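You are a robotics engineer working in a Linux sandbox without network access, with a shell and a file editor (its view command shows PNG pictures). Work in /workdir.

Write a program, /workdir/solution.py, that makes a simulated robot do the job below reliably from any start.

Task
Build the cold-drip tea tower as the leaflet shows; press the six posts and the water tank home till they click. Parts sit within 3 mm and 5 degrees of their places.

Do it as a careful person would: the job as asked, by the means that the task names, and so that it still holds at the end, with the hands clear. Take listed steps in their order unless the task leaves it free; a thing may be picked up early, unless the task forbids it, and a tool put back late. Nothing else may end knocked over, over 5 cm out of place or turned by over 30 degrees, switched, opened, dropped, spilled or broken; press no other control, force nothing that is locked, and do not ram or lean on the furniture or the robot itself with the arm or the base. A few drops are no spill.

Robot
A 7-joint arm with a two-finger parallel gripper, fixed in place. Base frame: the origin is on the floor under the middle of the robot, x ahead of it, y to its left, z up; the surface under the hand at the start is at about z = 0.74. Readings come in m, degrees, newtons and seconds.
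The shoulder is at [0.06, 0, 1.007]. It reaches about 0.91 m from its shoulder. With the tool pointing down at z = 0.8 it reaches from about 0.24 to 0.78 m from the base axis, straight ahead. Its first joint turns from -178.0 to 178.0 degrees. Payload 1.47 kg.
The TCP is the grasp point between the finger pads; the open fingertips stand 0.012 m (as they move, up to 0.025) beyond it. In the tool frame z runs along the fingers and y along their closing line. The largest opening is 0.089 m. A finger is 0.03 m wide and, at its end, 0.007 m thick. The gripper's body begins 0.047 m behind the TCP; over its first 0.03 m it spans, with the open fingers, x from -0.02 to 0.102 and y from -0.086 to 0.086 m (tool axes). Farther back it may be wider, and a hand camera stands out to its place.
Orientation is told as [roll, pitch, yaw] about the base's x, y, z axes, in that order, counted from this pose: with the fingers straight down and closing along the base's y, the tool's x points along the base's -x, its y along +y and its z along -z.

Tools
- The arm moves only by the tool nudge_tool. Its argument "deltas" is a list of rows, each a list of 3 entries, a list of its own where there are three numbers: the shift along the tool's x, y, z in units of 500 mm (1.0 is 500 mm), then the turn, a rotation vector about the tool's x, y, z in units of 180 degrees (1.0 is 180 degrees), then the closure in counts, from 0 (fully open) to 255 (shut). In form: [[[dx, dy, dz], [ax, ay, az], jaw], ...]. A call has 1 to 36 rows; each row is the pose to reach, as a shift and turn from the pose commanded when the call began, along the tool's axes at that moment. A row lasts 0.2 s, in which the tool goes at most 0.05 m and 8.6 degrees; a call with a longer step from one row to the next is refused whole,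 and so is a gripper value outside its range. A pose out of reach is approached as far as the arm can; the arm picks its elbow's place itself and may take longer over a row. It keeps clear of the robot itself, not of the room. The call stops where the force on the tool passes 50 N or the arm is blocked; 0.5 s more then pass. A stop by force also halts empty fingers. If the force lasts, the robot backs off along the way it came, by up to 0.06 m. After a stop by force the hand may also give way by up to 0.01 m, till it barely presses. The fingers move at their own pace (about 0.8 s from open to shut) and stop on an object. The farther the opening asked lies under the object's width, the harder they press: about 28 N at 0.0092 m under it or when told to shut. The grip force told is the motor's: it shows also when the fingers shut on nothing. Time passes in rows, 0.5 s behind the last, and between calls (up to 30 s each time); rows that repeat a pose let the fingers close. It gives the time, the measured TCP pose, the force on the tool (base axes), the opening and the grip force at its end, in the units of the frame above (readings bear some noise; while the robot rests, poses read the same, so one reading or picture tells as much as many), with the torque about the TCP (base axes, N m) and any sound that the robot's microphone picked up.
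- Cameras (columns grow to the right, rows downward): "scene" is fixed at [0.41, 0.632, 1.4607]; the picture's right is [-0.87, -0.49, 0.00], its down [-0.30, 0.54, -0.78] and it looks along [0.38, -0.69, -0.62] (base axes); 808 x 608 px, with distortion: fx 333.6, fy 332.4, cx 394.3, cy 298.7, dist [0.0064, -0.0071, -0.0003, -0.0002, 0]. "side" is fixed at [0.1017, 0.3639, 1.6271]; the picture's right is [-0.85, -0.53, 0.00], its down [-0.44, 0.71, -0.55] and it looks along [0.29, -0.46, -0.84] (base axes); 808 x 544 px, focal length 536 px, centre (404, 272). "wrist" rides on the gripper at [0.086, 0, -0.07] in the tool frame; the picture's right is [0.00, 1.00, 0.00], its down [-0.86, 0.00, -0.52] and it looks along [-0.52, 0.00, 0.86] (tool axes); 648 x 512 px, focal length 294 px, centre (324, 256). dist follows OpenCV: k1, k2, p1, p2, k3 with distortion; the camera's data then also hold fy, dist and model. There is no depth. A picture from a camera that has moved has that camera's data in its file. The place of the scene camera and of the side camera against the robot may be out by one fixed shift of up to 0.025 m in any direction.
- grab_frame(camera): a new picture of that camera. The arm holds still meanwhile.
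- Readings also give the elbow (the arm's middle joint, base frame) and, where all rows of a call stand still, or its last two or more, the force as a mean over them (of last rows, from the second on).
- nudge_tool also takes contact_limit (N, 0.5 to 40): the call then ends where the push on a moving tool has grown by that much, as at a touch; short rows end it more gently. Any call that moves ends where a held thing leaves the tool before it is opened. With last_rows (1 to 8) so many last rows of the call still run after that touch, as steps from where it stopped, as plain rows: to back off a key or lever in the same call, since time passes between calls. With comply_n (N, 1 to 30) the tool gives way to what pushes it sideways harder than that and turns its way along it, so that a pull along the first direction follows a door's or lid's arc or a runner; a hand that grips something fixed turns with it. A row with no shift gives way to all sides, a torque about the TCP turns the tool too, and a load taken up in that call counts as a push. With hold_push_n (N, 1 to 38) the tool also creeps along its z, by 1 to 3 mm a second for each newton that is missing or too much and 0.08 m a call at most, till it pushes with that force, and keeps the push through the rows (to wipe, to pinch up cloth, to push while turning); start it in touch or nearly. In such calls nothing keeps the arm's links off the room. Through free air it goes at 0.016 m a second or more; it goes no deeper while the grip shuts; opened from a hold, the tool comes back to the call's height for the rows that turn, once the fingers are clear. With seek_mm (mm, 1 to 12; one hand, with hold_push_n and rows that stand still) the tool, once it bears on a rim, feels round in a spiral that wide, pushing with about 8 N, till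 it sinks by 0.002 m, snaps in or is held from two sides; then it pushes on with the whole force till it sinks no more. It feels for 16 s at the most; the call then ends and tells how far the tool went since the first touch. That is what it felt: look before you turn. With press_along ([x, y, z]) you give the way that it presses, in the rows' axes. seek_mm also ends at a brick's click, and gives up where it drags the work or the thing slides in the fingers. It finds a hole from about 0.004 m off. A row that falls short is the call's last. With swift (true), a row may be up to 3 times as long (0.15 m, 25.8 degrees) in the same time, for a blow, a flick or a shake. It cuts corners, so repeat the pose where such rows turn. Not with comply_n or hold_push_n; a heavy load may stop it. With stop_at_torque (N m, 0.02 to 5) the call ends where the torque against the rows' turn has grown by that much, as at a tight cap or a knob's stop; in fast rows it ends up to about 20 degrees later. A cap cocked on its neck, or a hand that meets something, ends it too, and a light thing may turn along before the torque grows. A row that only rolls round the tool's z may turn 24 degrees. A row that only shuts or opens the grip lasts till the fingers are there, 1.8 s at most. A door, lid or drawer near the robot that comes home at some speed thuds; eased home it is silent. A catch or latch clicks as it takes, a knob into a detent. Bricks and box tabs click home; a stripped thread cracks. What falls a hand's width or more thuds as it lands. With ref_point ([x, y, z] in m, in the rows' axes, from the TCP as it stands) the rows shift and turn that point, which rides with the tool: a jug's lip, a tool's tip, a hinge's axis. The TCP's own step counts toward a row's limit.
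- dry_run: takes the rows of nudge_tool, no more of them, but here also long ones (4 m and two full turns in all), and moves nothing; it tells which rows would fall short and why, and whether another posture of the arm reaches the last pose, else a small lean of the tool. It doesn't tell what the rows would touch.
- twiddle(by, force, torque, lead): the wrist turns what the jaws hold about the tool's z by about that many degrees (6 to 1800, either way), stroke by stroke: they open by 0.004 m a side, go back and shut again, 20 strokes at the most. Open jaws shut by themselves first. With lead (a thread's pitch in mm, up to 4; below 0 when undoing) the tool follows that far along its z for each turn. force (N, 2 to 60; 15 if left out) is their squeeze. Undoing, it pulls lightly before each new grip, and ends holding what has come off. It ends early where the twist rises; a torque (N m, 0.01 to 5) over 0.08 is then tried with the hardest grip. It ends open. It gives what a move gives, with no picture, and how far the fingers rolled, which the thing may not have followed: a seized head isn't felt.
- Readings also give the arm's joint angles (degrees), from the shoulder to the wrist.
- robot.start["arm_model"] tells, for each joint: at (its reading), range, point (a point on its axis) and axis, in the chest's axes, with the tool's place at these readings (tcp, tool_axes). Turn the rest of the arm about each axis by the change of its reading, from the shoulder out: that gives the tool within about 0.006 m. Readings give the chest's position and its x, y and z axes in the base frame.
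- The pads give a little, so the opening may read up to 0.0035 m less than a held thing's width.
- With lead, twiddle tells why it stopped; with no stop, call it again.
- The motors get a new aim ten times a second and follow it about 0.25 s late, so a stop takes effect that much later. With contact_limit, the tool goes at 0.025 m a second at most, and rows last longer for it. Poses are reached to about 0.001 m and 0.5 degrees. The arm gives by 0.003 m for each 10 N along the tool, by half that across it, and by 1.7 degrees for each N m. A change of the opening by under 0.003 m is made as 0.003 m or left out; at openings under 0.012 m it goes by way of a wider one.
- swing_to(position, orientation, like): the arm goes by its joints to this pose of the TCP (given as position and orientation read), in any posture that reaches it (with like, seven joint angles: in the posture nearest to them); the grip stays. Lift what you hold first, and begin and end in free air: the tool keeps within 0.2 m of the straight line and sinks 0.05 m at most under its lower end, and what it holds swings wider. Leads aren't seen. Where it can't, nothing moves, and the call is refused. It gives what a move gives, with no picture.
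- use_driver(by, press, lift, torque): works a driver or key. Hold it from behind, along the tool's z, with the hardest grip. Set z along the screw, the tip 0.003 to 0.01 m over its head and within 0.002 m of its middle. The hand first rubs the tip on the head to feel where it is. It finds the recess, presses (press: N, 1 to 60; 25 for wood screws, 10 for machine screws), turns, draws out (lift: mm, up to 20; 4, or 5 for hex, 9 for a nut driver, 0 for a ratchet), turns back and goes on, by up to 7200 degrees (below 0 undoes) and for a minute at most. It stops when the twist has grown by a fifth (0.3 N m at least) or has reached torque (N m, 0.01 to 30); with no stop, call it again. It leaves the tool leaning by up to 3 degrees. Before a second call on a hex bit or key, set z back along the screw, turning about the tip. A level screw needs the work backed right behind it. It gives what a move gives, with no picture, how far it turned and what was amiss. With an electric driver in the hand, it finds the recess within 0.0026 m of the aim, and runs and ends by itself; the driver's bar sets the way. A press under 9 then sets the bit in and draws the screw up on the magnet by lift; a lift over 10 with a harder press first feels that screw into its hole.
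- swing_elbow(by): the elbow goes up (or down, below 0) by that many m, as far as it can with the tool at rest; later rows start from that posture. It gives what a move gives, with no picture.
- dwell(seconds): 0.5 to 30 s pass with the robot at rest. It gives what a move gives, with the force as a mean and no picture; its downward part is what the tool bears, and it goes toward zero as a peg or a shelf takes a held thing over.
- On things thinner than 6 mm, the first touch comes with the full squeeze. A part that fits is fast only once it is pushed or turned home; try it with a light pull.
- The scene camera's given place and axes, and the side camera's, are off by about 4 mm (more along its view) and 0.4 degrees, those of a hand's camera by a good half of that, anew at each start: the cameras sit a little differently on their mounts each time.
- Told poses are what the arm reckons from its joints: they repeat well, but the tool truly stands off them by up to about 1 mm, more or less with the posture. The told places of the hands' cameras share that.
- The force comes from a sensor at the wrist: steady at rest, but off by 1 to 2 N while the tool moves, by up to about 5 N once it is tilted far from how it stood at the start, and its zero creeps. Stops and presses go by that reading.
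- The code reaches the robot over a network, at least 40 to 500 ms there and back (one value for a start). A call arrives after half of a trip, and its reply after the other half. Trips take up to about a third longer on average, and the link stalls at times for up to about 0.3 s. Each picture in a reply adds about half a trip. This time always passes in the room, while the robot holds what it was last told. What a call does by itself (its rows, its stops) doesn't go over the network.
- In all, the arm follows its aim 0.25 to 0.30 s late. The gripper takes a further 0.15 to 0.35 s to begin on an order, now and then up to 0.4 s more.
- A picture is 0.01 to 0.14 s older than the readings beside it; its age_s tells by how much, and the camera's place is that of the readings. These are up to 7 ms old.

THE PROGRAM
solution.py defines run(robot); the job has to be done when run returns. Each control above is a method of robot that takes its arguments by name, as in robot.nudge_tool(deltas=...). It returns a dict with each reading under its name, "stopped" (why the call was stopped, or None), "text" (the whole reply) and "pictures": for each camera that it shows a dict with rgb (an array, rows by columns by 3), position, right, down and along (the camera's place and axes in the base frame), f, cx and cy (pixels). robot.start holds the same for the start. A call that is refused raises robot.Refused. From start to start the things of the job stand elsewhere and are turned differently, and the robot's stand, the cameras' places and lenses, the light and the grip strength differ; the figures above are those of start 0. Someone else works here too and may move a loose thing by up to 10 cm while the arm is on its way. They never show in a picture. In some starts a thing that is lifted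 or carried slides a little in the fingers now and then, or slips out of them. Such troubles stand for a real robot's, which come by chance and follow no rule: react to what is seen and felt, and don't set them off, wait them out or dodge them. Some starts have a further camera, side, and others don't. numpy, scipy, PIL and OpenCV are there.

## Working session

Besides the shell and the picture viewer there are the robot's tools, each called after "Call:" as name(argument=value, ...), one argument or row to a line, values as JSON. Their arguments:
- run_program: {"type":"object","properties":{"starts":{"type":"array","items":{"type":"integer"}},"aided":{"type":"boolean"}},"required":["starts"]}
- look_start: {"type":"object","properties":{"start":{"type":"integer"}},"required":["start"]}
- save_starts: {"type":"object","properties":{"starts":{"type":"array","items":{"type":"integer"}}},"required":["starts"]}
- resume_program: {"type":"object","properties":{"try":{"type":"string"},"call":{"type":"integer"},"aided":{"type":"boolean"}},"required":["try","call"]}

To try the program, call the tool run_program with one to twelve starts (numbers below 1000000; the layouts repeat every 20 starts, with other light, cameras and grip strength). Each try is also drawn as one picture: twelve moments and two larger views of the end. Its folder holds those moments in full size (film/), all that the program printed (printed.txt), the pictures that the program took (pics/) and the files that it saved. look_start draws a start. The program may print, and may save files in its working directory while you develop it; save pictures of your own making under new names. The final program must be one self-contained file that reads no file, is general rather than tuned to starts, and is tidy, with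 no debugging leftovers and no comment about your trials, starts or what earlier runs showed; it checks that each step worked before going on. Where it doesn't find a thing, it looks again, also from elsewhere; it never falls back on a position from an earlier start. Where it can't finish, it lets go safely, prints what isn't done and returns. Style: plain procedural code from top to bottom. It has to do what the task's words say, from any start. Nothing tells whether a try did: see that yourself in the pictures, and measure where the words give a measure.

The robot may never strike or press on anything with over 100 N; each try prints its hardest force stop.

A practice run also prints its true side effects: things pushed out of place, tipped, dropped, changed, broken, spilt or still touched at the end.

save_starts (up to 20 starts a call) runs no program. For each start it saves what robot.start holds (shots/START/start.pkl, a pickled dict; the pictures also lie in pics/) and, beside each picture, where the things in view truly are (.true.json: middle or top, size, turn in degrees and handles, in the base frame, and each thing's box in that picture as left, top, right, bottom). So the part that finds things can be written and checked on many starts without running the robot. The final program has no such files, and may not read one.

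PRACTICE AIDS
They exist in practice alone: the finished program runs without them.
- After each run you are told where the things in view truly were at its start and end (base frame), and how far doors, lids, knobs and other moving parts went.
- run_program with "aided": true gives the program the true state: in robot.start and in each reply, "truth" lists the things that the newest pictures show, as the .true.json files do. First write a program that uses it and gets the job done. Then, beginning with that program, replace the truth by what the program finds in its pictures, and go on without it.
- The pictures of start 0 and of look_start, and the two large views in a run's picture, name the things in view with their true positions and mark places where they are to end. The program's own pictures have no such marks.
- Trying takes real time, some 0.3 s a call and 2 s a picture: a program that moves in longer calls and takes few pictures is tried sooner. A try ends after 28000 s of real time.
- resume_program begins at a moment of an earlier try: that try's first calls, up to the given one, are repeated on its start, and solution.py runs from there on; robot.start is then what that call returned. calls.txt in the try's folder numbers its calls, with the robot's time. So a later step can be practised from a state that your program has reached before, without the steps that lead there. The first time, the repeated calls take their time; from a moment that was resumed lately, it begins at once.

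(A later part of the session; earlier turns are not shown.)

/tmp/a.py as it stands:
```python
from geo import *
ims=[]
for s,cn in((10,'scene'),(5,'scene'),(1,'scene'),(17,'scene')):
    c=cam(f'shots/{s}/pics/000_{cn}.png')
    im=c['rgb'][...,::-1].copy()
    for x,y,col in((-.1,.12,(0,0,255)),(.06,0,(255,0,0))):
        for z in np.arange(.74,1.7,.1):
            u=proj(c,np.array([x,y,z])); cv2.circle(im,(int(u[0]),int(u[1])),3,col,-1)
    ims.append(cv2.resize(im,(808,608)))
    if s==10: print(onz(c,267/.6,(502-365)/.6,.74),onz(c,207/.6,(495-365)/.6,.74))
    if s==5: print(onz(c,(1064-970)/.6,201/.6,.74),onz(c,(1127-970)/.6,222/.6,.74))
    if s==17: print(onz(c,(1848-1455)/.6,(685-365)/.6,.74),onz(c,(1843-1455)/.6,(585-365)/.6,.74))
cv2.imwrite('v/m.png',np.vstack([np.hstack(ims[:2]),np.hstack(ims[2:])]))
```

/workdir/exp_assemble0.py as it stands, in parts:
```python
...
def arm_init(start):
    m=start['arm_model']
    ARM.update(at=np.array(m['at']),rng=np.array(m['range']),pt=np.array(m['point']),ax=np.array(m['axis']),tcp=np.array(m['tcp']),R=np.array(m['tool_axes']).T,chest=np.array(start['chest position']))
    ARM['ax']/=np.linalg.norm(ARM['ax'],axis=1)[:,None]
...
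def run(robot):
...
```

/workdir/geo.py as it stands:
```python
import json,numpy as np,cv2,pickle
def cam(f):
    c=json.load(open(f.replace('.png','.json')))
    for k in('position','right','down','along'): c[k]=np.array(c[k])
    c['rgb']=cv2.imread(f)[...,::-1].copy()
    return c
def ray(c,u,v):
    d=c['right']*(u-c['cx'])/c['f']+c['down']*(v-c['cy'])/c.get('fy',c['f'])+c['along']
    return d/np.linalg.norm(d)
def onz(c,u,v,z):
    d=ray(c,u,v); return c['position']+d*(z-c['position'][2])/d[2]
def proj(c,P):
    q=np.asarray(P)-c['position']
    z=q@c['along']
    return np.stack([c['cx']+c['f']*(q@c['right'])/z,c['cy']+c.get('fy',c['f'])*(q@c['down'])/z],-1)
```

View /workdir/v/m.png

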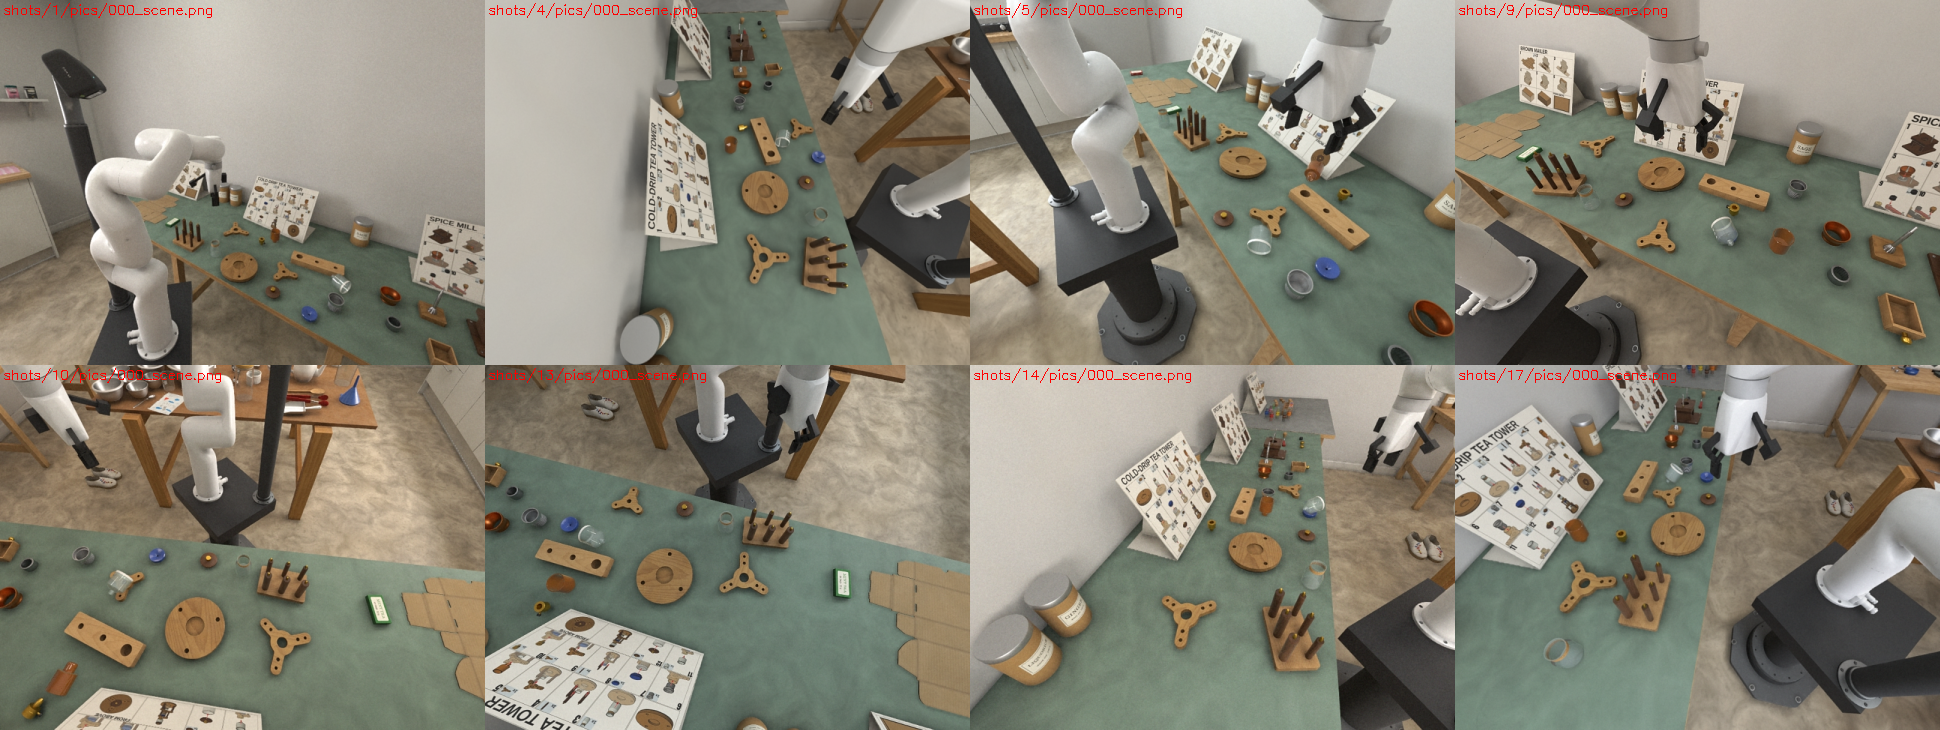

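```bash
cd /workdir; cp /tmp/a.py a.py; python a.py; python - <<'E'
import cv2
im=cv2.imread('/workdir/v/m.png'); cv2.imwrite('/workdir/v/m.png',cv2.resize(im,None,fx=.7,fy=.7,interpolation=cv2.INTER_AREA))
E
```

```text
[-0.11353137  0.20271573  0.74      ] [0.06202599 0.01418357 0.74      ]
[-0.11645836  0.17107929  0.74      ] [ 0.04310045 -0.00603486  0.74      ]
[-0.10597041  0.19273086  0.74      ] [ 0.04151448 -0.01545173  0.74      ]
```

View /workdir/v/m.png

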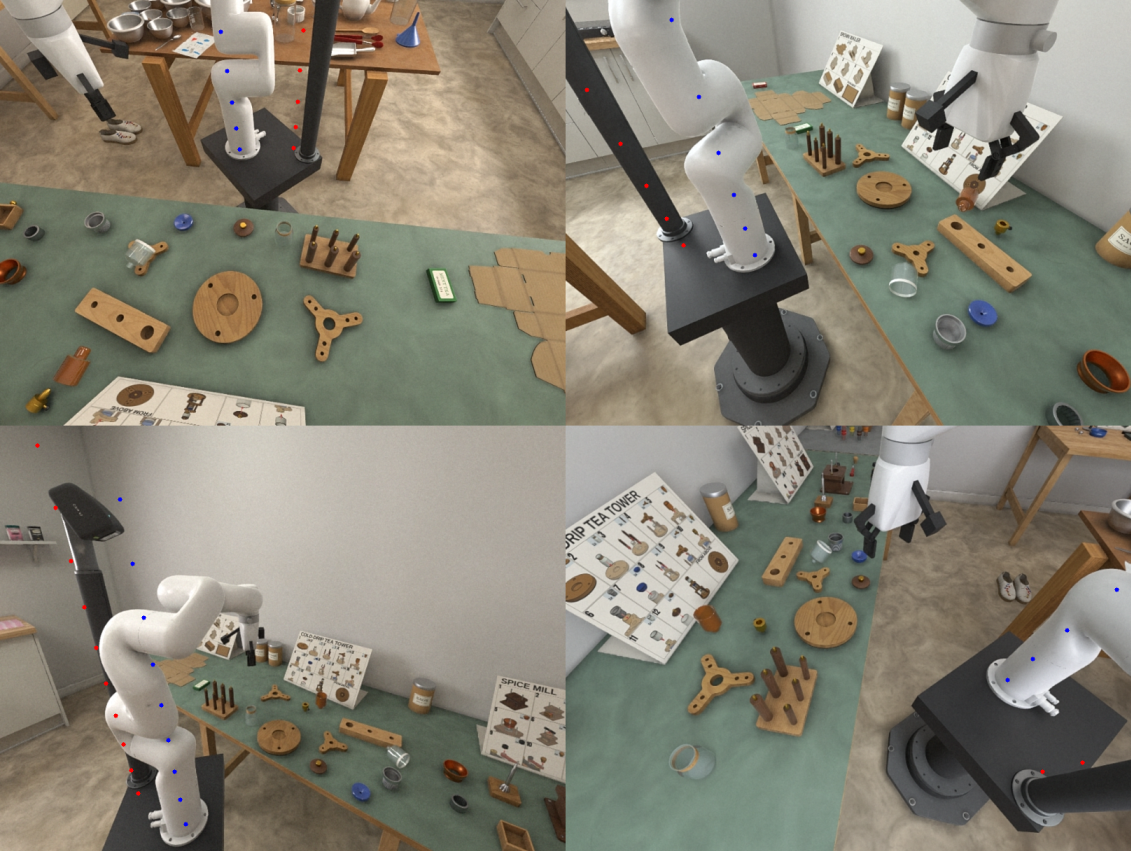

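```bash
mkdir -p /workdir/src; cd /workdir; cat > src/a_head.py <<'E'
"""Builds the cold-drip tea tower.

Lengths are in mm, angles in degrees, and poses are 4x4 matrices in the base frame.
"""
from types import SimpleNamespace

import cv2
import numpy as np
from scipy import ndimage
from scipy.spatial.transform import Rotation

S = SimpleNamespace()  # what is known about the robot and the bench; run() fills it in


class Trouble(Exception):
    """A step did not work as intended."""


# ---------------------------------------------------------------- poses

UP = np.array([0.0, 0.0, 1.0])
HAND_DOWN = np.diag([-1.0, 1.0, -1.0, 1.0])


def pose(at=(0, 0, 0), turn=(0, 0, 0)):
    """Pose(s) from a place and a rotation vector."""
    at, turn = np.broadcast_arrays(np.array(at, float), np.array(turn, float))
    T = np.zeros(at.shape[:-1] + (4, 4))
    T[..., :3, :3] = Rotation.from_rotvec(np.radians(turn).reshape(-1, 3)).as_matrix().reshape(at.shape + (3,))
    T[..., :3, 3] = at
    T[..., 3, 3] = 1
    return T


def spin(angle):
    return pose(turn=np.multiply.outer(angle, UP))


def pitch(angle):
    return pose(turn=np.multiply.outer(angle, (0, 1, 0)))


def inv(T):
    return np.linalg.inv(T)


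def apply(T, points):
    return points @ np.swapaxes(T[..., :3, :3], -1, -2) + T[..., None, :3, 3]


def turn_of(T):
    """Rotation vector(s) of pose(s)."""
    vectors = Rotation.from_matrix(T[..., :3, :3].reshape(-1, 3, 3)).as_rotvec()
    return np.degrees(vectors).reshape(T.shape[:-2] + (3,))


def norm(vectors):
    return np.linalg.norm(vectors, axis=-1)


def unit(vectors):
    return vectors / (norm(vectors)[..., None] + 1e-9)


def angle_between(a, b):
    return np.degrees(np.arccos(np.clip((unit(a) * unit(b)).sum(-1), -1, 1)))


def heading(angle):
    """Level unit vector(s)."""
    angle = np.radians(angle)
    return np.stack([np.cos(angle), np.sin(angle), 0 * angle], -1)


def bearing(vectors):
    return np.degrees(np.arctan2(vectors[..., 1], vectors[..., 0]))
E
cat > src/b_arm.py <<'E'


# ---------------------------------------------------------------- the arm

WRIST_CAMERA = pose((86, 0, -70)) @ pitch(-31.1) @ spin(90)
FULL_OPENING = 89.0


def learn_arm(start):
    model = start["arm_model"]
    S.zero = np.array(model["at"])
    S.limits = np.array(model["range"]) + (4, -4)
    S.limits[3, 0] = 0
    chest = 1000 * np.array(start["chest position"])
    S.pivots = 1000 * np.array(model["point"]) + chest
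    S.axes = unit(np.array(model["axis"]))
    S.twists = np.zeros((7, 4, 4))
    S.twists[:, :3, :3] = np.cross(np.eye(3), S.axes[:, None])
    S.twists[:, :3, 3] = np.cross(S.pivots, S.axes)
    S.tool_at_zero = pose(1000 * np.array(model["tcp"]) + chest)
    S.tool_at_zero[:3, :3] = Rotation.from_matrix(np.array(model["tool_axes"]).T).as_matrix()
    S.shoulder = S.pivots[1]


def forward(q):
    """Tool pose, joint places and joint axes for joint angles of any leading shape."""
    angles = np.radians(q - S.zero)[..., None, None]
    turns = np.eye(4) + np.sin(angles) * S.twists + (1 - np.cos(angles)) * (S.twists @ S.twists)
    for j in range(1, 7):
        turns[..., j, :, :] = turns[..., j - 1, :, :] @ turns[..., j, :, :]
    pivots = (turns[..., :3, :3] @ S.pivots[..., None])[..., 0] + turns[..., :3, 3]
    axes = (turns[..., :3, :3] @ S.axes[..., None])[..., 0]
    return turns[..., 6, :, :] @ S.tool_at_zero, pivots, axes


def solve_from(targets, q):
    """Joint angles near q for each target, and whether they reach it."""
    q = np.array(np.broadcast_to(q, (len(targets), 7)), float)
    ease = np.array([1, 1, 0.3, 1, 1, 1, 1])
    missing = np.arange(len(q))
    for _ in range(40):
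        tool, pivots, axes = forward(q[missing])
        turn = np.radians(turn_of(targets[missing] @ np.swapaxes(tool, 1, 2) * (np.arange(4) < 3)))
        error = np.hstack([targets[missing, :3, 3] - tool[:, :3, 3], 300 * turn])
        J = np.concatenate([np.cross(axes, tool[:, None, :3, 3] - pivots), 300 * axes], 2) * ease[:, None]
        step = ease * (J @ np.linalg.solve(np.swapaxes(J, 1, 2) @ J + 100 * np.eye(6), error[..., None]))[..., 0]
        step /= np.maximum(1, np.abs(step).max(1, keepdims=True) / 0.4)
        q[missing] = np.clip(q[missing] + np.degrees(step), *S.limits.T)
        missing = missing[norm(error) > 0.5]
        if not len(missing):
            break
    return q, ~np.isin(np.arange(len(q)), missing)
E
python - <<'E'
import pickle,numpy as np
exec(open('/workdir/src/a_head.py').read()+open('/workdir/src/b_arm.py').read())
s=pickle.load(open('/workdir/shots/0/start.pkl','rb')); learn_arm(s)
print(WRIST_CAMERA.round(3))
for j4 in (0,10,23,40,116,170): 
    q=np.array([0,0,0,j4,0,60,0.]);T,P,A=forward(q);print(j4,norm(P[4]-P[1]).round(),T[:3,3].round())
print(forward(np.array([33.2,-45.4,-3.7,125.1,54.6,96.9,97.5]))[0].round(3))
E
```

```text
[[  0.     -0.856  -0.517  86.   ]
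 [  1.      0.      0.      0.   ]
 [  0.     -0.517   0.856 -70.   ]
 [  0.      0.      0.      1.   ]]
0 636.0 [ 211.    0. 1832.]
10 645.0 [ 302.    0. 1807.]
23 649.0 [ 411.    0. 1751.]
40 642.0 [ 530.    0. 1644.]
116 448.0 [547.   0. 979.]
170 191.0 [108.   0. 759.]
[[ 2.920000e-01 -8.500000e-01 -4.390000e-01  1.523480e+02]
 [-4.650000e-01 -5.270000e-01  7.110000e-01  2.820460e+02]
 [-8.360000e-01 -3.000000e-03 -5.490000e-01  1.260015e+03]
 [ 0.000000e+00  0.000000e+00  0.000000e+00  1.000000e+00]]
```

```bash
cd /workdir; python - <<'E'
s=open('src/b_arm.py').read()
s=s.replace("S.limits[3, 0] = 0","S.limits[3, 0] = 32  # keeps the elbow bent")
s=s.replace("turn_of(targets[missing] @ np.swapaxes(tool, 1, 2) * (np.arange(4) < 3))","turn_of(targets[missing] @ inv(tool))")
s+='''

def strain(q):
    """How awkward a posture is: near the joints' ends, twisted or stretched out."""
    twist = (q[..., 2] / 90) ** 2 + (q[..., 4] / 120) ** 2 + (q[..., 6] / 150) ** 6
    return twist + (np.maximum(0, 50 - q[..., 3]) / 20) ** 2 + (np.maximum(0, q[..., 3] - 150) / 20) ** 2


def solve(targets):
    """The easiest posture for each target, and its strain (infinite where there is none)."""
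    count = len(targets)
    seeds = np.tile([0.0, 10, 0, 100, 0, 60, 0], (2, count, 1))
    seeds[..., 0] = bearing(targets[:, :3, 3] - 200 * targets[:, :3, 2] - S.shoulder)
    roll = turn_of(inv(forward(seeds[0])[0]) @ targets)[:, 2]
    seeds[..., 6] = np.clip([roll, roll - 360 * np.sign(roll)], -160, 160)
    q, reached = solve_from(np.tile(targets, (2, 1, 1)), seeds.reshape(-1, 7))
    cost = np.where(reached, strain(q), np.inf).reshape(2, count)
    return q.reshape(2, count, 7)[cost.argmin(0), np.arange(count)], cost.min(0)


def note(reply):
    """Keeps the readings of a reply."""
    S.tool = pose(1000 * np.array(reply["position"]))
    S.tool[:3, :3] = Rotation.from_euler("xyz", reply["orientation"], degrees=True).as_matrix() @ HAND_DOWN[:3, :3]
    S.q = np.array(reply["joint angles"])
    S.opening = 1000 * reply["opening"]
    S.force = np.array(reply["force"])
    S.clicks += "snap" in str(reply.get("heard"))
    return reply


def swing(q):
    """Moves the joints straight to q."""
    target = forward(q)[0]
    angles = Rotation.from_matrix((target @ HAND_DOWN)[:3, :3]).as_euler("xyz", degrees=True)
    reply = note(S.robot.swing_to(position=(target[:3, 3] / 1000).tolist(), orientation=angles.tolist(), like=q.tolist()))
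    S.aim = S.tool if reply["stopped"] else target
    return reply
'''
open('src/b_arm.py','w').write(s)
E
cat > src/x_collect.py <<'E'


def run(robot):
    import pickle,time
    S.robot=robot; S.clicks=0
    learn_arm(robot.start); note(robot.start); S.aim=S.tool
    out=[]; truth={}
    def snap(tag):
        r=robot.grab_frame(camera='wrist'); c=r['pictures']['wrist']
        out.append((tag,c,S.tool.copy(),S.opening))
        for t in r['truth']: truth[(t['name'],tuple(np.round(t['centre'],2)))]=t
    def visit(T,tag):
        q,c=solve(T[None])
        if not np.isfinite(c[0]): print('no ik',tag); return
        q0=S.q; n=int(np.ceil(np.abs((q[0]-q0)/[1,1,1,1,1,1,3]).max()/40))
        try:
            for k in range(1,n+1):
                t0=S.robot_clock if hasattr(S,'robot_clock') else 0
                r=swing(q0+(q[0]-q0)*k/n); S.robot_clock=r['clock']
                if np.abs(S.q-(q0+(q[0]-q0)*k/n)).max()>2 or r['stopped']: print(tag,'dev',(S.q-(q0+(q[0]-q0)*k/n)).round(),r['stopped'])
        except robot.Refused as e:
            print(tag,'refused',e); return
        snap(tag)
    def over(az,r,z): return pose(S.shoulder*(1,1,0)+r*heading(az)+z*UP)@spin(az+180)@pitch(31.1)@HAND_DOWN@pose((-86,0,70))
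    up=S.tool.copy(); up[2,3]=max(up[2,3],1100)
    q,ok=solve_from(up[None],S.q); swing(q[0])
    a1=np.linspace(-90,115,9); a2=np.linspace(100,-75,8)
    if bearing(S.tool[:3,3]-S.shoulder)>12: a1,a2=a1[::-1],a2[::-1]
    for az in a1: visit(over(az,420,1200),'in')
    for az in a2: visit(over(az,680,1160),'out')
    f=1000*np.array([t for t in truth.values() if t['name']=='tower foot'][0]['centre'])
    az=bearing(f-S.shoulder)
    visit(over(az,480,1160),'mid')
    for d,tilt in ((0,31),(-100,0),(0,0),(100,0)):
        T=spin(az+180+d)@pitch(tilt)@HAND_DOWN; cam=T@WRIST_CAMERA
        T[:3,3]=f-270*cam[:3,2]-cam[:3,3]
        visit(T,'foot')
    print('clock',S.robot_clock,len(out))
    pickle.dump((out,list(truth.values())),open('data.pkl','wb'))
E
cat src/a_head.py src/b_arm.py src/x_collect.py > solution.py; python - <<'E'
import pickle,numpy as np,time
exec(open('/workdir/solution.py').read())
s=pickle.load(open('/workdir/shots/0/start.pkl','rb')); learn_arm(s)
over=lambda az,r,z: pose(S.shoulder*(1,1,0)+r*heading(az)+z*UP)@spin(az+180)@pitch(31.1)@HAND_DOWN@pose((-86,0,70))
T=np.array([over(10,420,1200),over(-75,680,1160)]); print((T@WRIST_CAMERA).round(2)[0]); print(solve(T))
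T=pose((500,100,800))@spin(np.arange(0,360,1.))@pitch(40)@HAND_DOWN
t=time.time(); q,c=solve(T); print(time.time()-t); print(np.c_[q,c][::20].round(1))
E
```

```text
[[ 1.7000e-01 -9.8000e-01 -0.0000e+00  4.7362e+02]
 [-9.8000e-01 -1.7000e-01  0.0000e+00  7.2930e+01]
 [-0.0000e+00  0.0000e+00 -1.0000e+00  1.2000e+03]
 [ 0.0000e+00  0.0000e+00  0.0000e+00  1.0000e+00]]
(array([[ 9.99428005e+00, -4.29394137e+01, -1.14025953e-03,
         1.44001785e+02,  9.11786237e-04,  4.78362561e+01,
        -1.45919744e-02],
       [-7.50027024e+01,  1.02020158e+01, -2.67970464e-04,
         1.02130009e+02, -1.20405380e-03,  3.65664075e+01,
        -1.04145199e-02]]), array([2.18250433e-10, 1.09541980e-10]))
0.09090018272399902
[[ 8.100e+00  4.140e+01  1.800e+00  8.750e+01  5.100e+00  9.060e+01
  -1.710e+02        inf]
 [ 1.850e+01  4.190e+01 -5.000e+00  8.670e+01 -8.000e-01  9.130e+01
   1.710e+02        inf]
 [ 2.000e+01  3.940e+01 -4.000e-01  9.120e+01 -1.270e+01  8.760e+01
   1.646e+02  1.800e+00]
 [ 2.460e+01  3.480e+01 -6.000e-01  9.960e+01 -2.220e+01  8.040e+01
   1.546e+02  1.200e+00]
 [ 2.810e+01  2.890e+01 -9.000e-01  1.103e+02 -3.240e+01  7.090e+01
   1.464e+02  9.000e-01]
 [ 2.970e+01  2.240e+01 -1.100e+00  1.216e+02 -4.420e+01  5.990e+01
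   1.398e+02  8.000e-01]
 [ 2.870e+01  1.610e+01 -1.100e+00  1.322e+02 -5.910e+01  4.800e+01
   1.350e+02  8.000e-01]
 [ 2.420e+01  1.090e+01 -1.000e+00  1.403e+02 -7.850e+01  3.560e+01
   1.326e+02  9.000e-01]
 [ 1.640e+01  8.300e+00 -3.000e-01  1.436e+02 -1.046e+02  2.300e+01
   1.350e+02  1.300e+00]
 [ 6.800e+00  9.100e+00  3.900e+00  1.407e+02 -1.417e+02  1.180e+01
   1.500e+02  2.400e+00]
 [ 1.010e+01  1.600e+01 -5.100e+00  1.588e+02 -1.840e+01 -3.540e+01
   4.600e+00  2.000e-01]
 [ 1.140e+01  8.200e+00  1.000e-01  1.434e+02  1.135e+02  1.950e+01
  -1.374e+02  1.500e+00]
 [ 3.400e+00  9.900e+00  9.000e-01  1.418e+02  8.500e+01  3.210e+01
  -1.326e+02  1.000e+00]
 [-2.200e+00  1.450e+01  1.100e+00  1.348e+02  6.400e+01  4.460e+01
  -1.341e+02  8.000e-01]
 [-4.100e+00  2.060e+01  1.100e+00  1.247e+02  4.800e+01  5.660e+01
  -1.383e+02  8.000e-01]
 [-3.100e+00  2.710e+01  9.000e-01  1.134e+02  3.550e+01  6.790e+01
  -1.444e+02  9.000e-01]
 [-1.000e-01  3.330e+01  7.000e-01  1.024e+02  2.490e+01  7.800e+01
  -1.521e+02  1.100e+00]
 [ 4.200e+00  3.830e+01  4.000e-01  9.320e+01  1.530e+01  8.590e+01
  -1.617e+02  1.600e+00]]
```

Call:
run_program(
  starts=[20,21,22,23,24,25,26,27,28,29],
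  aided=true,
)

```text
start 20: the program ran to its end; ended at 56 s after 45 calls; force stops 0; side effects: none; picture: runs/009_start20/film.png
truly, at the start (base frame, m): tower foot middle [0.421, -0.123, 0.751], turned 174.0 degrees; small carafe middle [0.271, -0.059, 0.779], turned 133.0 degrees; large oak shelf middle [0.541, 0.153, 0.747], turned 16.0 degrees; amber brewing glass middle [0.599, -0.298, 0.775], turned -60.0 degrees; steel infuser middle [0.354, -0.485, 0.763], turned 58.0 degrees; drip dish middle [0.442, -0.498, 0.748], turned 6.0 degrees; small oak shelf middle [0.397, -0.311, 0.747], turned 137.0 degrees; drip nozzle middle [0.233, -0.514, 0.761], turned 136.0 degrees; tank lid middle [0.272, -0.224, 0.753], turned 180.0 degrees; thick post middle [0.333, 0.198, 0.808], turned -82.0 degrees; thick post middle [0.34, 0.146, 0.808], turned -82.0 degrees; thick post middle [0.347, 0.095, 0.808], turned -82.0 degrees; thin post middle [0.277, 0.19, 0.8], turned -82.0 degrees; thin post middle [0.284, 0.138, 0.8], turned -82.0 degrees; thin post middle [0.292, 0.087, 0.8], turned -82.0 degrees; water tank middle [0.267, -0.371, 0.769], turned -26.0 degrees
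truly, at the end (base frame, m): tower foot middle [0.421, -0.123, 0.751], turned 174.0 degrees; small carafe middle [0.271, -0.059, 0.779], turned 133.0 degrees; large oak shelf middle [0.541, 0.153, 0.747], turned 16.0 degrees; amber brewing glass middle [0.599, -0.298, 0.775], turned -60.0 degrees; steel infuser middle [0.354, -0.485, 0.763], turned 58.0 degrees; drip dish middle [0.442, -0.498, 0.748], turned 6.0 degrees; small oak shelf middle [0.397, -0.311, 0.747], turned 137.0 degrees; drip nozzle middle [0.233, -0.514, 0.761], turned 136.0 degrees; tank lid middle [0.272, -0.224, 0.753], turned 180.0 degrees; thick post middle [0.333, 0.198, 0.808], turned -82.0 degrees; thick post middle [0.34, 0.146, 0.808], turned -82.0 degrees; thick post middle [0.347, 0.095, 0.808], turned -82.0 degrees; thin post middle [0.277, 0.19, 0.8], turned -82.0 degrees; thin post middle [0.284, 0.138, 0.8], turned -82.0 degrees; thin post middle [0.292, 0.087, 0.8], turned -82.0 degrees; water tank middle [0.267, -0.371, 0.769], turned -26.0 degrees
in refused it found no way there; nothing moved
in refused it found no way there; nothing moved
in refused it found no way there; nothing moved
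in refused it found no way there; nothing moved
out dev [-5.  0.  5. -0.  2.  0. -1.] None
foot dev [ 2.  0. -2. -0. -0.  0.  0.] None
clock 55.7 18

start 21: the program ran to its end; ended at 51 s after 47 calls; force stops 0; side effects: none; picture: runs/009_start21/film.png
truly, at the start (base frame, m): tower foot middle [0.38, 0.249, 0.751], turned 49.0 degrees; small carafe middle [0.282, 0.365, 0.779], turned 160.0 degrees; large oak shelf middle [0.406, 0.536, 0.747], turned 112.0 degrees; amber brewing glass middle [0.618, 0.407, 0.775], turned 47.0 degrees; steel infuser middle [0.693, -0.012, 0.763], turned -101.0 degrees; drip dish middle [0.583, -0.024, 0.748], turned -51.0 degrees; small oak shelf middle [0.582, 0.17, 0.747], turned -125.0 degrees; drip nozzle middle [0.537, 0.385, 0.761], turned 21.0 degrees; tank lid middle [0.487, 0.091, 0.753], turned 1.0 degrees; thick post middle [0.126, 0.541, 0.808], turned -43.0 degrees; thick post middle [0.164, 0.505, 0.808], turned -43.0 degrees; thick post middle [0.202, 0.47, 0.808], turned -43.0 degrees; thin post middle [0.087, 0.5, 0.8], turned -43.0 degrees; thin post middle [0.125, 0.465, 0.8], turned -43.0 degrees; thin post middle [0.163, 0.429, 0.8], turned -43.0 degrees; water tank middle [0.769, 0.069, 0.769], turned -171.0 degrees
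truly, at the end (base frame, m): tower foot middle [0.38, 0.249, 0.751], turned 49.0 degrees; small carafe middle [0.282, 0.365, 0.779], turned 160.0 degrees; large oak shelf middle [0.406, 0.536, 0.747], turned 112.0 degrees; amber brewing glass middle [0.618, 0.407, 0.775], turned 47.0 degrees; steel infuser middle [0.693, -0.012, 0.763], turned -101.0 degrees; drip dish middle [0.583, -0.024, 0.748], turned -51.0 degrees; small oak shelf middle [0.582, 0.17, 0.747], turned -125.0 degrees; drip nozzle middle [0.537, 0.385, 0.761], turned 21.0 degrees; tank lid middle [0.487, 0.091, 0.753], turned 1.0 degrees; thick post middle [0.126, 0.541, 0.808], turned -43.0 degrees; thick post middle [0.164, 0.505, 0.808], turned -43.0 degrees; thick post middle [0.202, 0.47, 0.808], turned -43.0 degrees; thin post middle [0.087, 0.5, 0.8], turned -43.0 degrees; thin post middle [0.125, 0.465, 0.8], turned -43.0 degrees; thin post middle [0.163, 0.429, 0.8], turned -43.0 degrees; water tank middle [0.769, 0.069, 0.769], turned -171.0 degrees
in refused it found no way there; nothing moved
in refused it found no way there; nothing moved
in refused it found no way there; nothing moved
in refused it found no way there; nothing moved
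out dev [-5.  0.  4. -0.  2.  0. -2.] None
out dev [-3.  0.  4. -0. -1.  0.  1.] None
out dev [-2.  0.  2. -0. -1.  0.  1.] None
mid dev [-15.   0.  15.  -0.   1.   0.  -0.] None
foot dev [-3. -0.  3. -0.  0.  0. -0.] None
foot dev [-5.  0.  5.  0. -0. -0. -0.] None
clock 51.1 18

start 22: the program ran to its end; ended at 64 s after 47 calls; force stops 0; side effects: none; picture: runs/009_start22/film.png
truly, at the start (base frame, m): tower foot middle [0.472, -0.045, 0.751], turned 8.0 degrees; small carafe middle [0.287, 0.271, 0.779], turned 88.0 degrees; large oak shelf middle [0.555, 0.258, 0.747], turned -161.0 degrees; amber brewing glass middle [0.739, -0.332, 0.775], turned 64.0 degrees; steel infuser middle [0.482, -0.475, 0.763], turned -135.0 degrees; drip dish middle [0.376, -0.361, 0.748], turned 89.0 degrees; small oak shelf middle [0.441, -0.248, 0.747], turned 167.0 degrees; drip nozzle middle [0.662, -0.335, 0.761], turned 14.0 degrees; tank lid middle [0.302, -0.251, 0.753], turned -165.0 degrees; thick post middle [0.405, 0.302, 0.808], turned -90.0 degrees; thick post middle [0.405, 0.25, 0.808], turned -90.0 degrees; thick post middle [0.405, 0.198, 0.808], turned -90.0 degrees; thin post middle [0.349, 0.302, 0.8], turned -90.0 degrees; thin post middle [0.349, 0.25, 0.8], turned -90.0 degrees; thin post middle [0.349, 0.198, 0.8], turned -90.0 degrees; water tank middle [0.482, -0.276, 0.768], turned 64.0 degrees
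truly, at the end (base frame, m): tower foot middle [0.472, -0.045, 0.751], turned 8.0 degrees; small carafe middle [0.287, 0.271, 0.779], turned 88.0 degrees; large oak shelf middle [0.555, 0.258, 0.747], turned -161.0 degrees; amber brewing glass middle [0.739, -0.332, 0.775], turned 64.0 degrees; steel infuser middle [0.482, -0.475, 0.763], turned -135.0 degrees; drip dish middle [0.376, -0.361, 0.748], turned 89.0 degrees; small oak shelf middle [0.441, -0.248, 0.747], turned 167.0 degrees; drip nozzle middle [0.662, -0.335, 0.761], turned 14.0 degrees; tank lid middle [0.302, -0.251, 0.753], turned -165.0 degrees; thick post middle [0.405, 0.302, 0.808], turned -90.0 degrees; thick post middle [0.405, 0.25, 0.808], turned -90.0 degrees; thick post middle [0.405, 0.198, 0.808], turned -90.0 degrees; thin post middle [0.349, 0.302, 0.8], turned -90.0 degrees; thin post middle [0.349, 0.25, 0.8], turned -90.0 degrees; thin post middle [0.349, 0.198, 0.8], turned -90.0 degrees; water tank middle [0.482, -0.276, 0.768], turned 64.0 degrees
in dev [-3.  1.  2.  0.  1. -0. -1.] None
in refused it found no way there; nothing moved
in refused it found no way there; nothing moved
in refused it found no way there; nothing moved
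in refused it found no way there; nothing moved
out dev [-3.  0.  3.  0. -1. -0.  0.] None
out dev [-3. -0.  3.  0. -1.  0.  1.] None
mid dev [ 11.   0. -11.  -0.  -0.   0.   0.] None
foot dev [-3.  0.  3. -0. -0.  0.  0.] None
foot dev [-4. -0.  4.  0.  1. -0. -1.] None
clock 63.3 18

start 23: the program ran to its end; ended at 45 s after 46 calls; force stops 0; side effects: none; picture: runs/009_start23/film.png
truly, at the start (base frame, m): tower foot middle [0.612, 0.033, 0.751], turned 95.0 degrees; small carafe middle [0.454, 0.168, 0.779], turned -86.0 degrees; large oak shelf middle [0.641, 0.371, 0.747], turned -141.0 degrees; amber brewing glass middle [0.695, -0.392, 0.775], turned -21.0 degrees; steel infuser middle [0.547, -0.281, 0.763], turned -90.0 degrees; drip dish middle [0.377, -0.299, 0.748], turned 80.0 degrees; small oak shelf middle [0.501, -0.141, 0.747], turned -9.0 degrees; drip nozzle middle [0.482, -0.367, 0.761], turned -27.0 degrees; tank lid middle [0.434, 0.014, 0.753], turned -153.0 degrees; thick post middle [0.446, 0.437, 0.808], turned -83.0 degrees; thick post middle [0.453, 0.386, 0.808], turned -83.0 degrees; thick post middle [0.459, 0.334, 0.808], turned -83.0 degrees; thin post middle [0.39, 0.43, 0.8], turned -83.0 degrees; thin post middle [0.397, 0.378, 0.8], turned -83.0 degrees; thin post middle [0.404, 0.327, 0.8], turned -83.0 degrees; water tank middle [0.506, -0.238, 0.77], turned -58.0 degrees
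truly, at the end (base frame, m): tower foot middle [0.612, 0.033, 0.751], turned 95.0 degrees; small carafe middle [0.454, 0.168, 0.779], turned -86.0 degrees; large oak shelf middle [0.641, 0.371, 0.747], turned -141.0 degrees; amber brewing glass middle [0.695, -0.392, 0.775], turned -21.0 degrees; steel infuser middle [0.547, -0.281, 0.763], turned -90.0 degrees; drip dish middle [0.377, -0.299, 0.748], turned 80.0 degrees; small oak shelf middle [0.501, -0.141, 0.747], turned -9.0 degrees; drip nozzle middle [0.482, -0.367, 0.761], turned -27.0 degrees; tank lid middle [0.434, 0.014, 0.753], turned -153.0 degrees; thick post middle [0.446, 0.437, 0.808], turned -83.0 degrees; thick post middle [0.453, 0.386, 0.808], turned -83.0 degrees; thick post middle [0.459, 0.334, 0.808], turned -83.0 degrees; thin post middle [0.39, 0.43, 0.8], turned -83.0 degrees; thin post middle [0.397, 0.378, 0.8], turned -83.0 degrees; thin post middle [0.404, 0.327, 0.8], turned -83.0 degrees; water tank middle [0.506, -0.238, 0.77], turned -58.0 degrees
in refused it found no way there; nothing moved
in refused it found no way there; nothing moved
in refused it found no way there; nothing moved
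in refused it found no way there; nothing moved
out dev [-2.  0.  2. -0. -0.  0.  0.] None
out dev [-2. -0.  2.  0. -1. -0.  1.] None
out dev [-3. -0.  3.  0. -1. -0.  1.] None
mid dev [ 10.  -0. -10.   0.  -0.   0.  -0.] None
foot dev [ 3. -0. -3.  0.  1. -0. -0.] None
clock 44.5 18

start 24: the program ran to its end; ended at 55 s after 49 calls; force stops 0; side effects: none; picture: runs/009_start24/film.png
truly, at the start (base frame, m): tower foot middle [0.477, 0.331, 0.751], turned -51.0 degrees; small carafe middle [0.287, 0.297, 0.779], turned 111.0 degrees; large oak shelf middle [0.33, 0.508, 0.747], turned 133.0 degrees; amber brewing glass middle [0.698, 0.27, 0.775], turned 85.0 degrees; steel infuser middle [0.833, 0.051, 0.763], turned -70.0 degrees; drip dish middle [0.406, 0.059, 0.748], turned -109.0 degrees; small oak shelf middle [0.533, -0.026, 0.747], turned 125.0 degrees; drip nozzle middle [0.737, 0.141, 0.753], turned 146.0 degrees; tank lid middle [0.382, 0.19, 0.753], turned 79.0 degrees; thick post middle [0.198, 0.473, 0.808], turned -63.0 degrees; thick post middle [0.221, 0.427, 0.808], turned -63.0 degrees; thick post middle [0.245, 0.381, 0.808], turned -63.0 degrees; thin post middle [0.148, 0.448, 0.8], turned -63.0 degrees; thin post middle [0.172, 0.401, 0.8], turned -63.0 degrees; thin post middle [0.195, 0.355, 0.8], turned -63.0 degrees; water tank middle [0.568, 0.08, 0.768], turned 26.0 degrees
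truly, at the end (base frame, m): tower foot middle [0.477, 0.331, 0.751], turned -51.0 degrees; small carafe middle [0.287, 0.297, 0.779], turned 111.0 degrees; large oak shelf middle [0.33, 0.508, 0.747], turned 133.0 degrees; amber brewing glass middle [0.698, 0.27, 0.775], turned 85.0 degrees; steel infuser middle [0.833, 0.051, 0.763], turned -70.0 degrees; drip dish middle [0.406, 0.059, 0.748], turned -109.0 degrees; small oak shelf middle [0.533, -0.026, 0.747], turned 125.0 degrees; drip nozzle middle [0.737, 0.141, 0.753], turned 146.0 degrees; tank lid middle [0.382, 0.19, 0.753], turned 79.0 degrees; thick post middle [0.198, 0.473, 0.808], turned -63.0 degrees; thick post middle [0.221, 0.427, 0.808], turned -63.0 degrees; thick post middle [0.245, 0.381, 0.808], turned -63.0 degrees; thin post middle [0.148, 0.448, 0.8], turned -63.0 degrees; thin post middle [0.172, 0.401, 0.8], turned -63.0 degrees; thin post middle [0.195, 0.355, 0.8], turned -63.0 degrees; water tank middle [0.568, 0.08, 0.768], turned 26.0 degrees
in refused it found no way there; nothing moved
in refused it found no way there; nothing moved
in refused it found no way there; nothing moved
in refused it found no way there; nothing moved
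out dev [-5. -0.  4. -0.  2.  0. -2.] None
out dev [-2. -0.  2.  0. -0. -0.  0.] None
foot dev [ 2. -0. -3.  0.  1. -0. -0.] None
foot dev [-3. -0.  3. -0. -1.  0.  0.] None
clock 54.1 18

start 25: the program ran to its end; ended at 50 s after 47 calls; force stops 0; side effects: none; picture: runs/009_start25/film.png
truly, at the start (base frame, m): tower foot middle [0.5, 0.046, 0.751], turned 131.0 degrees; small carafe middle [0.343, 0.461, 0.779], turned -177.0 degrees; large oak shelf middle [0.565, 0.266, 0.747], turned -5.0 degrees; amber brewing glass middle [0.671, -0.129, 0.767], turned 126.0 degrees; steel infuser middle [0.345, -0.393, 0.763], turned -70.0 degrees; drip dish middle [0.446, -0.393, 0.748], turned 10.0 degrees; small oak shelf middle [0.436, -0.205, 0.747], turned -82.0 degrees; drip nozzle middle [0.675, -0.254, 0.761], turned 54.0 degrees; tank lid middle [0.303, -0.144, 0.753], turned -80.0 degrees; thick post middle [0.425, 0.343, 0.808], turned -84.0 degrees; thick post middle [0.43, 0.291, 0.808], turned -84.0 degrees; thick post middle [0.435, 0.24, 0.808], turned -84.0 degrees; thin post middle [0.369, 0.337, 0.8], turned -84.0 degrees; thin post middle [0.374, 0.286, 0.8], turned -84.0 degrees; thin post middle [0.38, 0.234, 0.8], turned -84.0 degrees; water tank middle [0.348, -0.254, 0.769], turned 133.0 degrees
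truly, at the end (base frame, m): tower foot middle [0.5, 0.046, 0.751], turned 131.0 degrees; small carafe middle [0.343, 0.461, 0.779], turned -177.0 degrees; large oak shelf middle [0.565, 0.266, 0.747], turned -5.0 degrees; amber brewing glass middle [0.671, -0.129, 0.767], turned 126.0 degrees; steel infuser middle [0.345, -0.393, 0.763], turned -70.0 degrees; drip dish middle [0.446, -0.393, 0.748], turned 10.0 degrees; small oak shelf middle [0.436, -0.205, 0.747], turned -82.0 degrees; drip nozzle middle [0.675, -0.254, 0.761], turned 54.0 degrees; tank lid middle [0.303, -0.144, 0.753], turned -80.0 degrees; thick post middle [0.425, 0.343, 0.808], turned -84.0 degrees; thick post middle [0.43, 0.291, 0.808], turned -84.0 degrees; thick post middle [0.435, 0.24, 0.808], turned -84.0 degrees; thin post middle [0.369, 0.337, 0.8], turned -84.0 degrees; thin post middle [0.374, 0.286, 0.8], turned -84.0 degrees; thin post middle [0.38, 0.234, 0.8], turned -84.0 degrees; water tank middle [0.348, -0.254, 0.769], turned 133.0 degrees
in refused it found no way there; nothing moved
in refused it found no way there; nothing moved
in refused it found no way there; nothing moved
in refused it found no way there; nothing moved
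out dev [-5. -0.  5. -0.  2.  0. -1.] None
out dev [-2.  0.  3. -0. -1.  0.  1.] None
out dev [-2. -0.  2.  0. -0. -0. -0.] None
mid dev [-11.  -0.  10.   0.   1.  -0.  -0.] None
foot dev [-4. -0.  4.  0. -0. -0. -0.] None
foot dev [-8. -0.  8.  0.  0. -0. -0.] None
clock 49.2 18

start 26: the program ran to its end; ended at 49 s after 46 calls; force stops 0; side effects: none; picture: runs/009_start26/film.png
truly, at the start (base frame, m): tower foot middle [0.417, 0.422, 0.751], turned -53.0 degrees; small carafe middle [0.234, 0.328, 0.779], turned -58.0 degrees; large oak shelf middle [0.321, 0.663, 0.747], turned -127.0 degrees; amber brewing glass middle [0.423, 0.219, 0.775], turned 102.0 degrees; steel infuser middle [0.875, 0.228, 0.763], turned 44.0 degrees; drip dish middle [0.537, 0.086, 0.748], turned 105.0 degrees; small oak shelf middle [0.678, 0.07, 0.747], turned 135.0 degrees; drip nozzle middle [0.774, 0.348, 0.761], turned 39.0 degrees; tank lid middle [0.56, 0.252, 0.753], turned -123.0 degrees; thick post middle [0.119, 0.556, 0.808], turned -32.0 degrees; thick post middle [0.163, 0.529, 0.808], turned -32.0 degrees; thick post middle [0.207, 0.502, 0.808], turned -32.0 degrees; thin post middle [0.089, 0.509, 0.8], turned -32.0 degrees; thin post middle [0.134, 0.481, 0.8], turned -32.0 degrees; thin post middle [0.178, 0.454, 0.8], turned -32.0 degrees; water tank middle [0.629, 0.166, 0.769], turned 110.0 degrees
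truly, at the end (base frame, m): tower foot middle [0.417, 0.422, 0.751], turned -53.0 degrees; small carafe middle [0.234, 0.328, 0.779], turned -58.0 degrees; large oak shelf middle [0.321, 0.663, 0.747], turned -127.0 degrees; amber brewing glass middle [0.423, 0.219, 0.775], turned 102.0 degrees; steel infuser middle [0.875, 0.228, 0.763], turned 44.0 degrees; drip dish middle [0.537, 0.086, 0.748], turned 105.0 degrees; small oak shelf middle [0.678, 0.07, 0.747], turned 135.0 degrees; drip nozzle middle [0.774, 0.348, 0.761], turned 39.0 degrees; tank lid middle [0.56, 0.252, 0.753], turned -123.0 degrees; thick post middle [0.119, 0.556, 0.808], turned -32.0 degrees; thick post middle [0.163, 0.529, 0.808], turned -32.0 degrees; thick post middle [0.207, 0.502, 0.808], turned -32.0 degrees; thin post middle [0.089, 0.509, 0.8], turned -32.0 degrees; thin post middle [0.134, 0.481, 0.8], turned -32.0 degrees; thin post middle [0.178, 0.454, 0.8], turned -32.0 degrees; water tank middle [0.629, 0.166, 0.769], turned 110.0 degrees
in dev [-2.  0.  2. -0.  1.  0. -1.] None
in refused it found no way there; nothing moved
in refused it found no way there; nothing moved
in refused it found no way there; nothing moved
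in refused it found no way there; nothing moved
out dev [-2. -0.  2.  0. -1. -0.  1.] None
out dev [-2. -0.  3.  0. -1.  0.  0.] None
out dev [-3. -0.  4.  0. -1.  0.  0.] None
foot dev [-3.  0.  3.  0.  0. -0.  0.] None
clock 49.1 18

start 27: the program ran to its end; ended at 54 s after 47 calls; force stops 0; side effects: none; picture: runs/009_start27/film.png
truly, at the start (base frame, m): tower foot middle [0.525, -0.044, 0.751], turned -136.0 degrees; small carafe middle [0.346, 0.024, 0.779], turned 141.0 degrees; large oak shelf middle [0.552, 0.248, 0.747], turned 133.0 degrees; amber brewing glass middle [0.497, -0.391, 0.775], turned -81.0 degrees; steel infuser middle [0.414, -0.493, 0.763], turned 177.0 degrees; drip dish middle [0.354, -0.398, 0.748], turned -91.0 degrees; small oak shelf middle [0.446, -0.236, 0.747], turned -90.0 degrees; drip nozzle middle [0.662, -0.441, 0.761], turned -99.0 degrees; tank lid middle [0.267, -0.091, 0.753], turned -111.0 degrees; thick post middle [0.388, 0.284, 0.808], turned -107.0 degrees; thick post middle [0.373, 0.235, 0.808], turned -107.0 degrees; thick post middle [0.358, 0.185, 0.808], turned -107.0 degrees; thin post middle [0.335, 0.301, 0.8], turned -107.0 degrees; thin post middle [0.32, 0.251, 0.8], turned -107.0 degrees; thin post middle [0.304, 0.201, 0.8], turned -107.0 degrees; water tank middle [0.345, -0.294, 0.769], turned 83.0 degrees
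truly, at the end (base frame, m): tower foot middle [0.525, -0.044, 0.751], turned -136.0 degrees; small carafe middle [0.346, 0.024, 0.779], turned 141.0 degrees; large oak shelf middle [0.552, 0.248, 0.747], turned 133.0 degrees; amber brewing glass middle [0.497, -0.391, 0.775], turned -81.0 degrees; steel infuser middle [0.414, -0.493, 0.763], turned 177.0 degrees; drip dish middle [0.354, -0.398, 0.748], turned -91.0 degrees; small oak shelf middle [0.446, -0.236, 0.747], turned -90.0 degrees; drip nozzle middle [0.662, -0.441, 0.761], turned -99.0 degrees; tank lid middle [0.267, -0.091, 0.753], turned -111.0 degrees; thick post middle [0.388, 0.284, 0.808], turned -107.0 degrees; thick post middle [0.373, 0.235, 0.808], turned -107.0 degrees; thick post middle [0.358, 0.185, 0.808], turned -107.0 degrees; thin post middle [0.335, 0.301, 0.8], turned -107.0 degrees; thin post middle [0.32, 0.251, 0.8], turned -107.0 degrees; thin post middle [0.304, 0.201, 0.8], turned -107.0 degrees; water tank middle [0.345, -0.294, 0.769], turned 83.0 degrees
in dev [-2.  0.  2.  0.  1. -0. -1.] None
in refused it found no way there; nothing moved
in dev [-2.  0.  2. -0.  1.  0. -1.] None
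in refused it found no way there; nothing moved
in refused it found no way there; nothing moved
in refused it found no way there; nothing moved
out dev [-3.  0.  3. -0. -1.  0.  0.] None
out dev [-2. -0.  3.  0. -1.  0.  0.] None
out dev [-3.  0.  3. -0. -1.  0.  1.] None
mid dev [ 11.   0. -11.  -0.  -1.  -0.   0.] None
foot dev [-2.  0.  2. -0. -1.  0.  0.] None
foot dev [-4.  0.  4. -0.  0.  0. -0.] None
clock 53.4 18

start 28: the program ran to its end; ended at 62 s after 46 calls; force stops 0; side effects: none; picture: runs/009_start28/film.png
truly, at the start (base frame, m): tower foot middle [0.515, 0.422, 0.751], turned -144.0 degrees; small carafe middle [0.038, 0.463, 0.779], turned -5.0 degrees; large oak shelf middle [0.26, 0.649, 0.747], turned 113.0 degrees; amber brewing glass middle [0.788, 0.055, 0.775], turned -134.0 degrees; steel infuser middle [0.46, 0.089, 0.763], turned -94.0 degrees; drip dish middle [0.711, 0.083, 0.748], turned -30.0 degrees; small oak shelf middle [0.565, 0.179, 0.747], turned 90.0 degrees; drip nozzle middle [0.741, 0.318, 0.761], turned 145.0 degrees; tank lid middle [0.32, 0.327, 0.753], turned 42.0 degrees; thick post middle [0.152, 0.57, 0.808], turned -44.0 degrees; thick post middle [0.189, 0.534, 0.808], turned -44.0 degrees; thick post middle [0.226, 0.498, 0.808], turned -44.0 degrees; thin post middle [0.113, 0.53, 0.8], turned -44.0 degrees; thin post middle [0.15, 0.494, 0.8], turned -44.0 degrees; thin post middle [0.187, 0.458, 0.8], turned -44.0 degrees; water tank middle [0.55, 0.113, 0.769], turned -136.0 degrees
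truly, at the end (base frame, m): tower foot middle [0.515, 0.422, 0.751], turned -144.0 degrees; small carafe middle [0.038, 0.463, 0.779], turned -5.0 degrees; large oak shelf middle [0.26, 0.649, 0.747], turned 113.0 degrees; amber brewing glass middle [0.788, 0.055, 0.775], turned -134.0 degrees; steel infuser middle [0.46, 0.089, 0.763], turned -94.0 degrees; drip dish middle [0.711, 0.083, 0.748], turned -30.0 degrees; small oak shelf middle [0.565, 0.179, 0.747], turned 90.0 degrees; drip nozzle middle [0.741, 0.318, 0.761], turned 145.0 degrees; tank lid middle [0.32, 0.327, 0.753], turned 42.0 degrees; thick post middle [0.152, 0.57, 0.808], turned -44.0 degrees; thick post middle [0.189, 0.534, 0.808], turned -44.0 degrees; thick post middle [0.226, 0.498, 0.808], turned -44.0 degrees; thin post middle [0.113, 0.53, 0.8], turned -44.0 degrees; thin post middle [0.15, 0.494, 0.8], turned -44.0 degrees; thin post middle [0.187, 0.458, 0.8], turned -44.0 degrees; water tank middle [0.55, 0.113, 0.769], turned -136.0 degrees
in dev [-3.  1.  2. -0.  2. -0. -2.] None
in refused it found no way there; nothing moved
in refused it found no way there; nothing moved
in refused it found no way there; nothing moved
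in refused it found no way there; nothing moved
out dev [-2.  0.  2. -0. -1.  0.  0.] None
out dev [-3. -0.  4.  0. -1. -0.  1.] None
clock 60.9 18

start 29: the program ran to its end; ended at 48 s after 46 calls; force stops 0; side effects: none; picture: runs/009_start29/film.png
truly, at the start (base frame, m): tower foot middle [0.554, -0.142, 0.751], turned -24.0 degrees; small carafe middle [0.335, -0.008, 0.779], turned -44.0 degrees; large oak shelf middle [0.591, 0.224, 0.747], turned 14.0 degrees; amber brewing glass middle [0.43, -0.582, 0.775], turned 59.0 degrees; steel infuser middle [0.665, -0.601, 0.763], turned -179.0 degrees; drip dish middle [0.411, -0.447, 0.748], turned -34.0 degrees; small oak shelf middle [0.332, -0.269, 0.747], turned -75.0 degrees; drip nozzle middle [0.491, -0.433, 0.761], turned 167.0 degrees; tank lid middle [0.393, -0.093, 0.753], turned 176.0 degrees; thick post middle [0.363, 0.214, 0.808], turned -70.0 degrees; thick post middle [0.381, 0.165, 0.808], turned -70.0 degrees; thick post middle [0.399, 0.116, 0.808], turned -70.0 degrees; thin post middle [0.31, 0.195, 0.8], turned -70.0 degrees; thin post middle [0.328, 0.146, 0.8], turned -70.0 degrees; thin post middle [0.346, 0.097, 0.8], turned -70.0 degrees; water tank middle [0.391, -0.445, 0.786], turned -133.0 degrees
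truly, at the end (base frame, m): tower foot middle [0.554, -0.142, 0.751], turned -24.0 degrees; small carafe middle [0.335, -0.008, 0.779], turned -44.0 degrees; large oak shelf middle [0.591, 0.224, 0.747], turned 14.0 degrees; amber brewing glass middle [0.43, -0.582, 0.775], turned 59.0 degrees; steel infuser middle [0.665, -0.601, 0.763], turned -179.0 degrees; drip dish middle [0.411, -0.447, 0.748], turned -34.0 degrees; small oak shelf middle [0.332, -0.269, 0.747], turned -75.0 degrees; drip nozzle middle [0.491, -0.433, 0.761], turned 167.0 degrees; tank lid middle [0.393, -0.093, 0.753], turned 176.0 degrees; thick post middle [0.363, 0.214, 0.808], turned -70.0 degrees; thick post middle [0.381, 0.165, 0.808], turned -70.0 degrees; thick post middle [0.399, 0.116, 0.808], turned -70.0 degrees; thin post middle [0.31, 0.195, 0.8], turned -70.0 degrees; thin post middle [0.328, 0.146, 0.8], turned -70.0 degrees; thin post middle [0.346, 0.097, 0.8], turned -70.0 degrees; water tank middle [0.391, -0.445, 0.786], turned -133.0 degrees
in refused it found no way there; nothing moved
in refused it found no way there; nothing moved
in refused it found no way there; nothing moved
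in dev [-2. -0.  2. -0.  2.  0. -1.] None
in refused it found no way there; nothing moved
out dev [-5.  0.  5. -0.  2.  0. -2.] None
out dev [-2.  0.  3. -0. -1.  0.  0.] None
foot dev [-2. -0.  2.  0.  0.  0. -0.] None
foot dev [ 2. -0. -2.  0.  1.  0. -0.] None
foot dev [-2. -0.  2.  0. -1. -0.  1.] None
foot dev [-5. -0.  5.  0. -1. -0.  1.] None
clock 48.0 18
```

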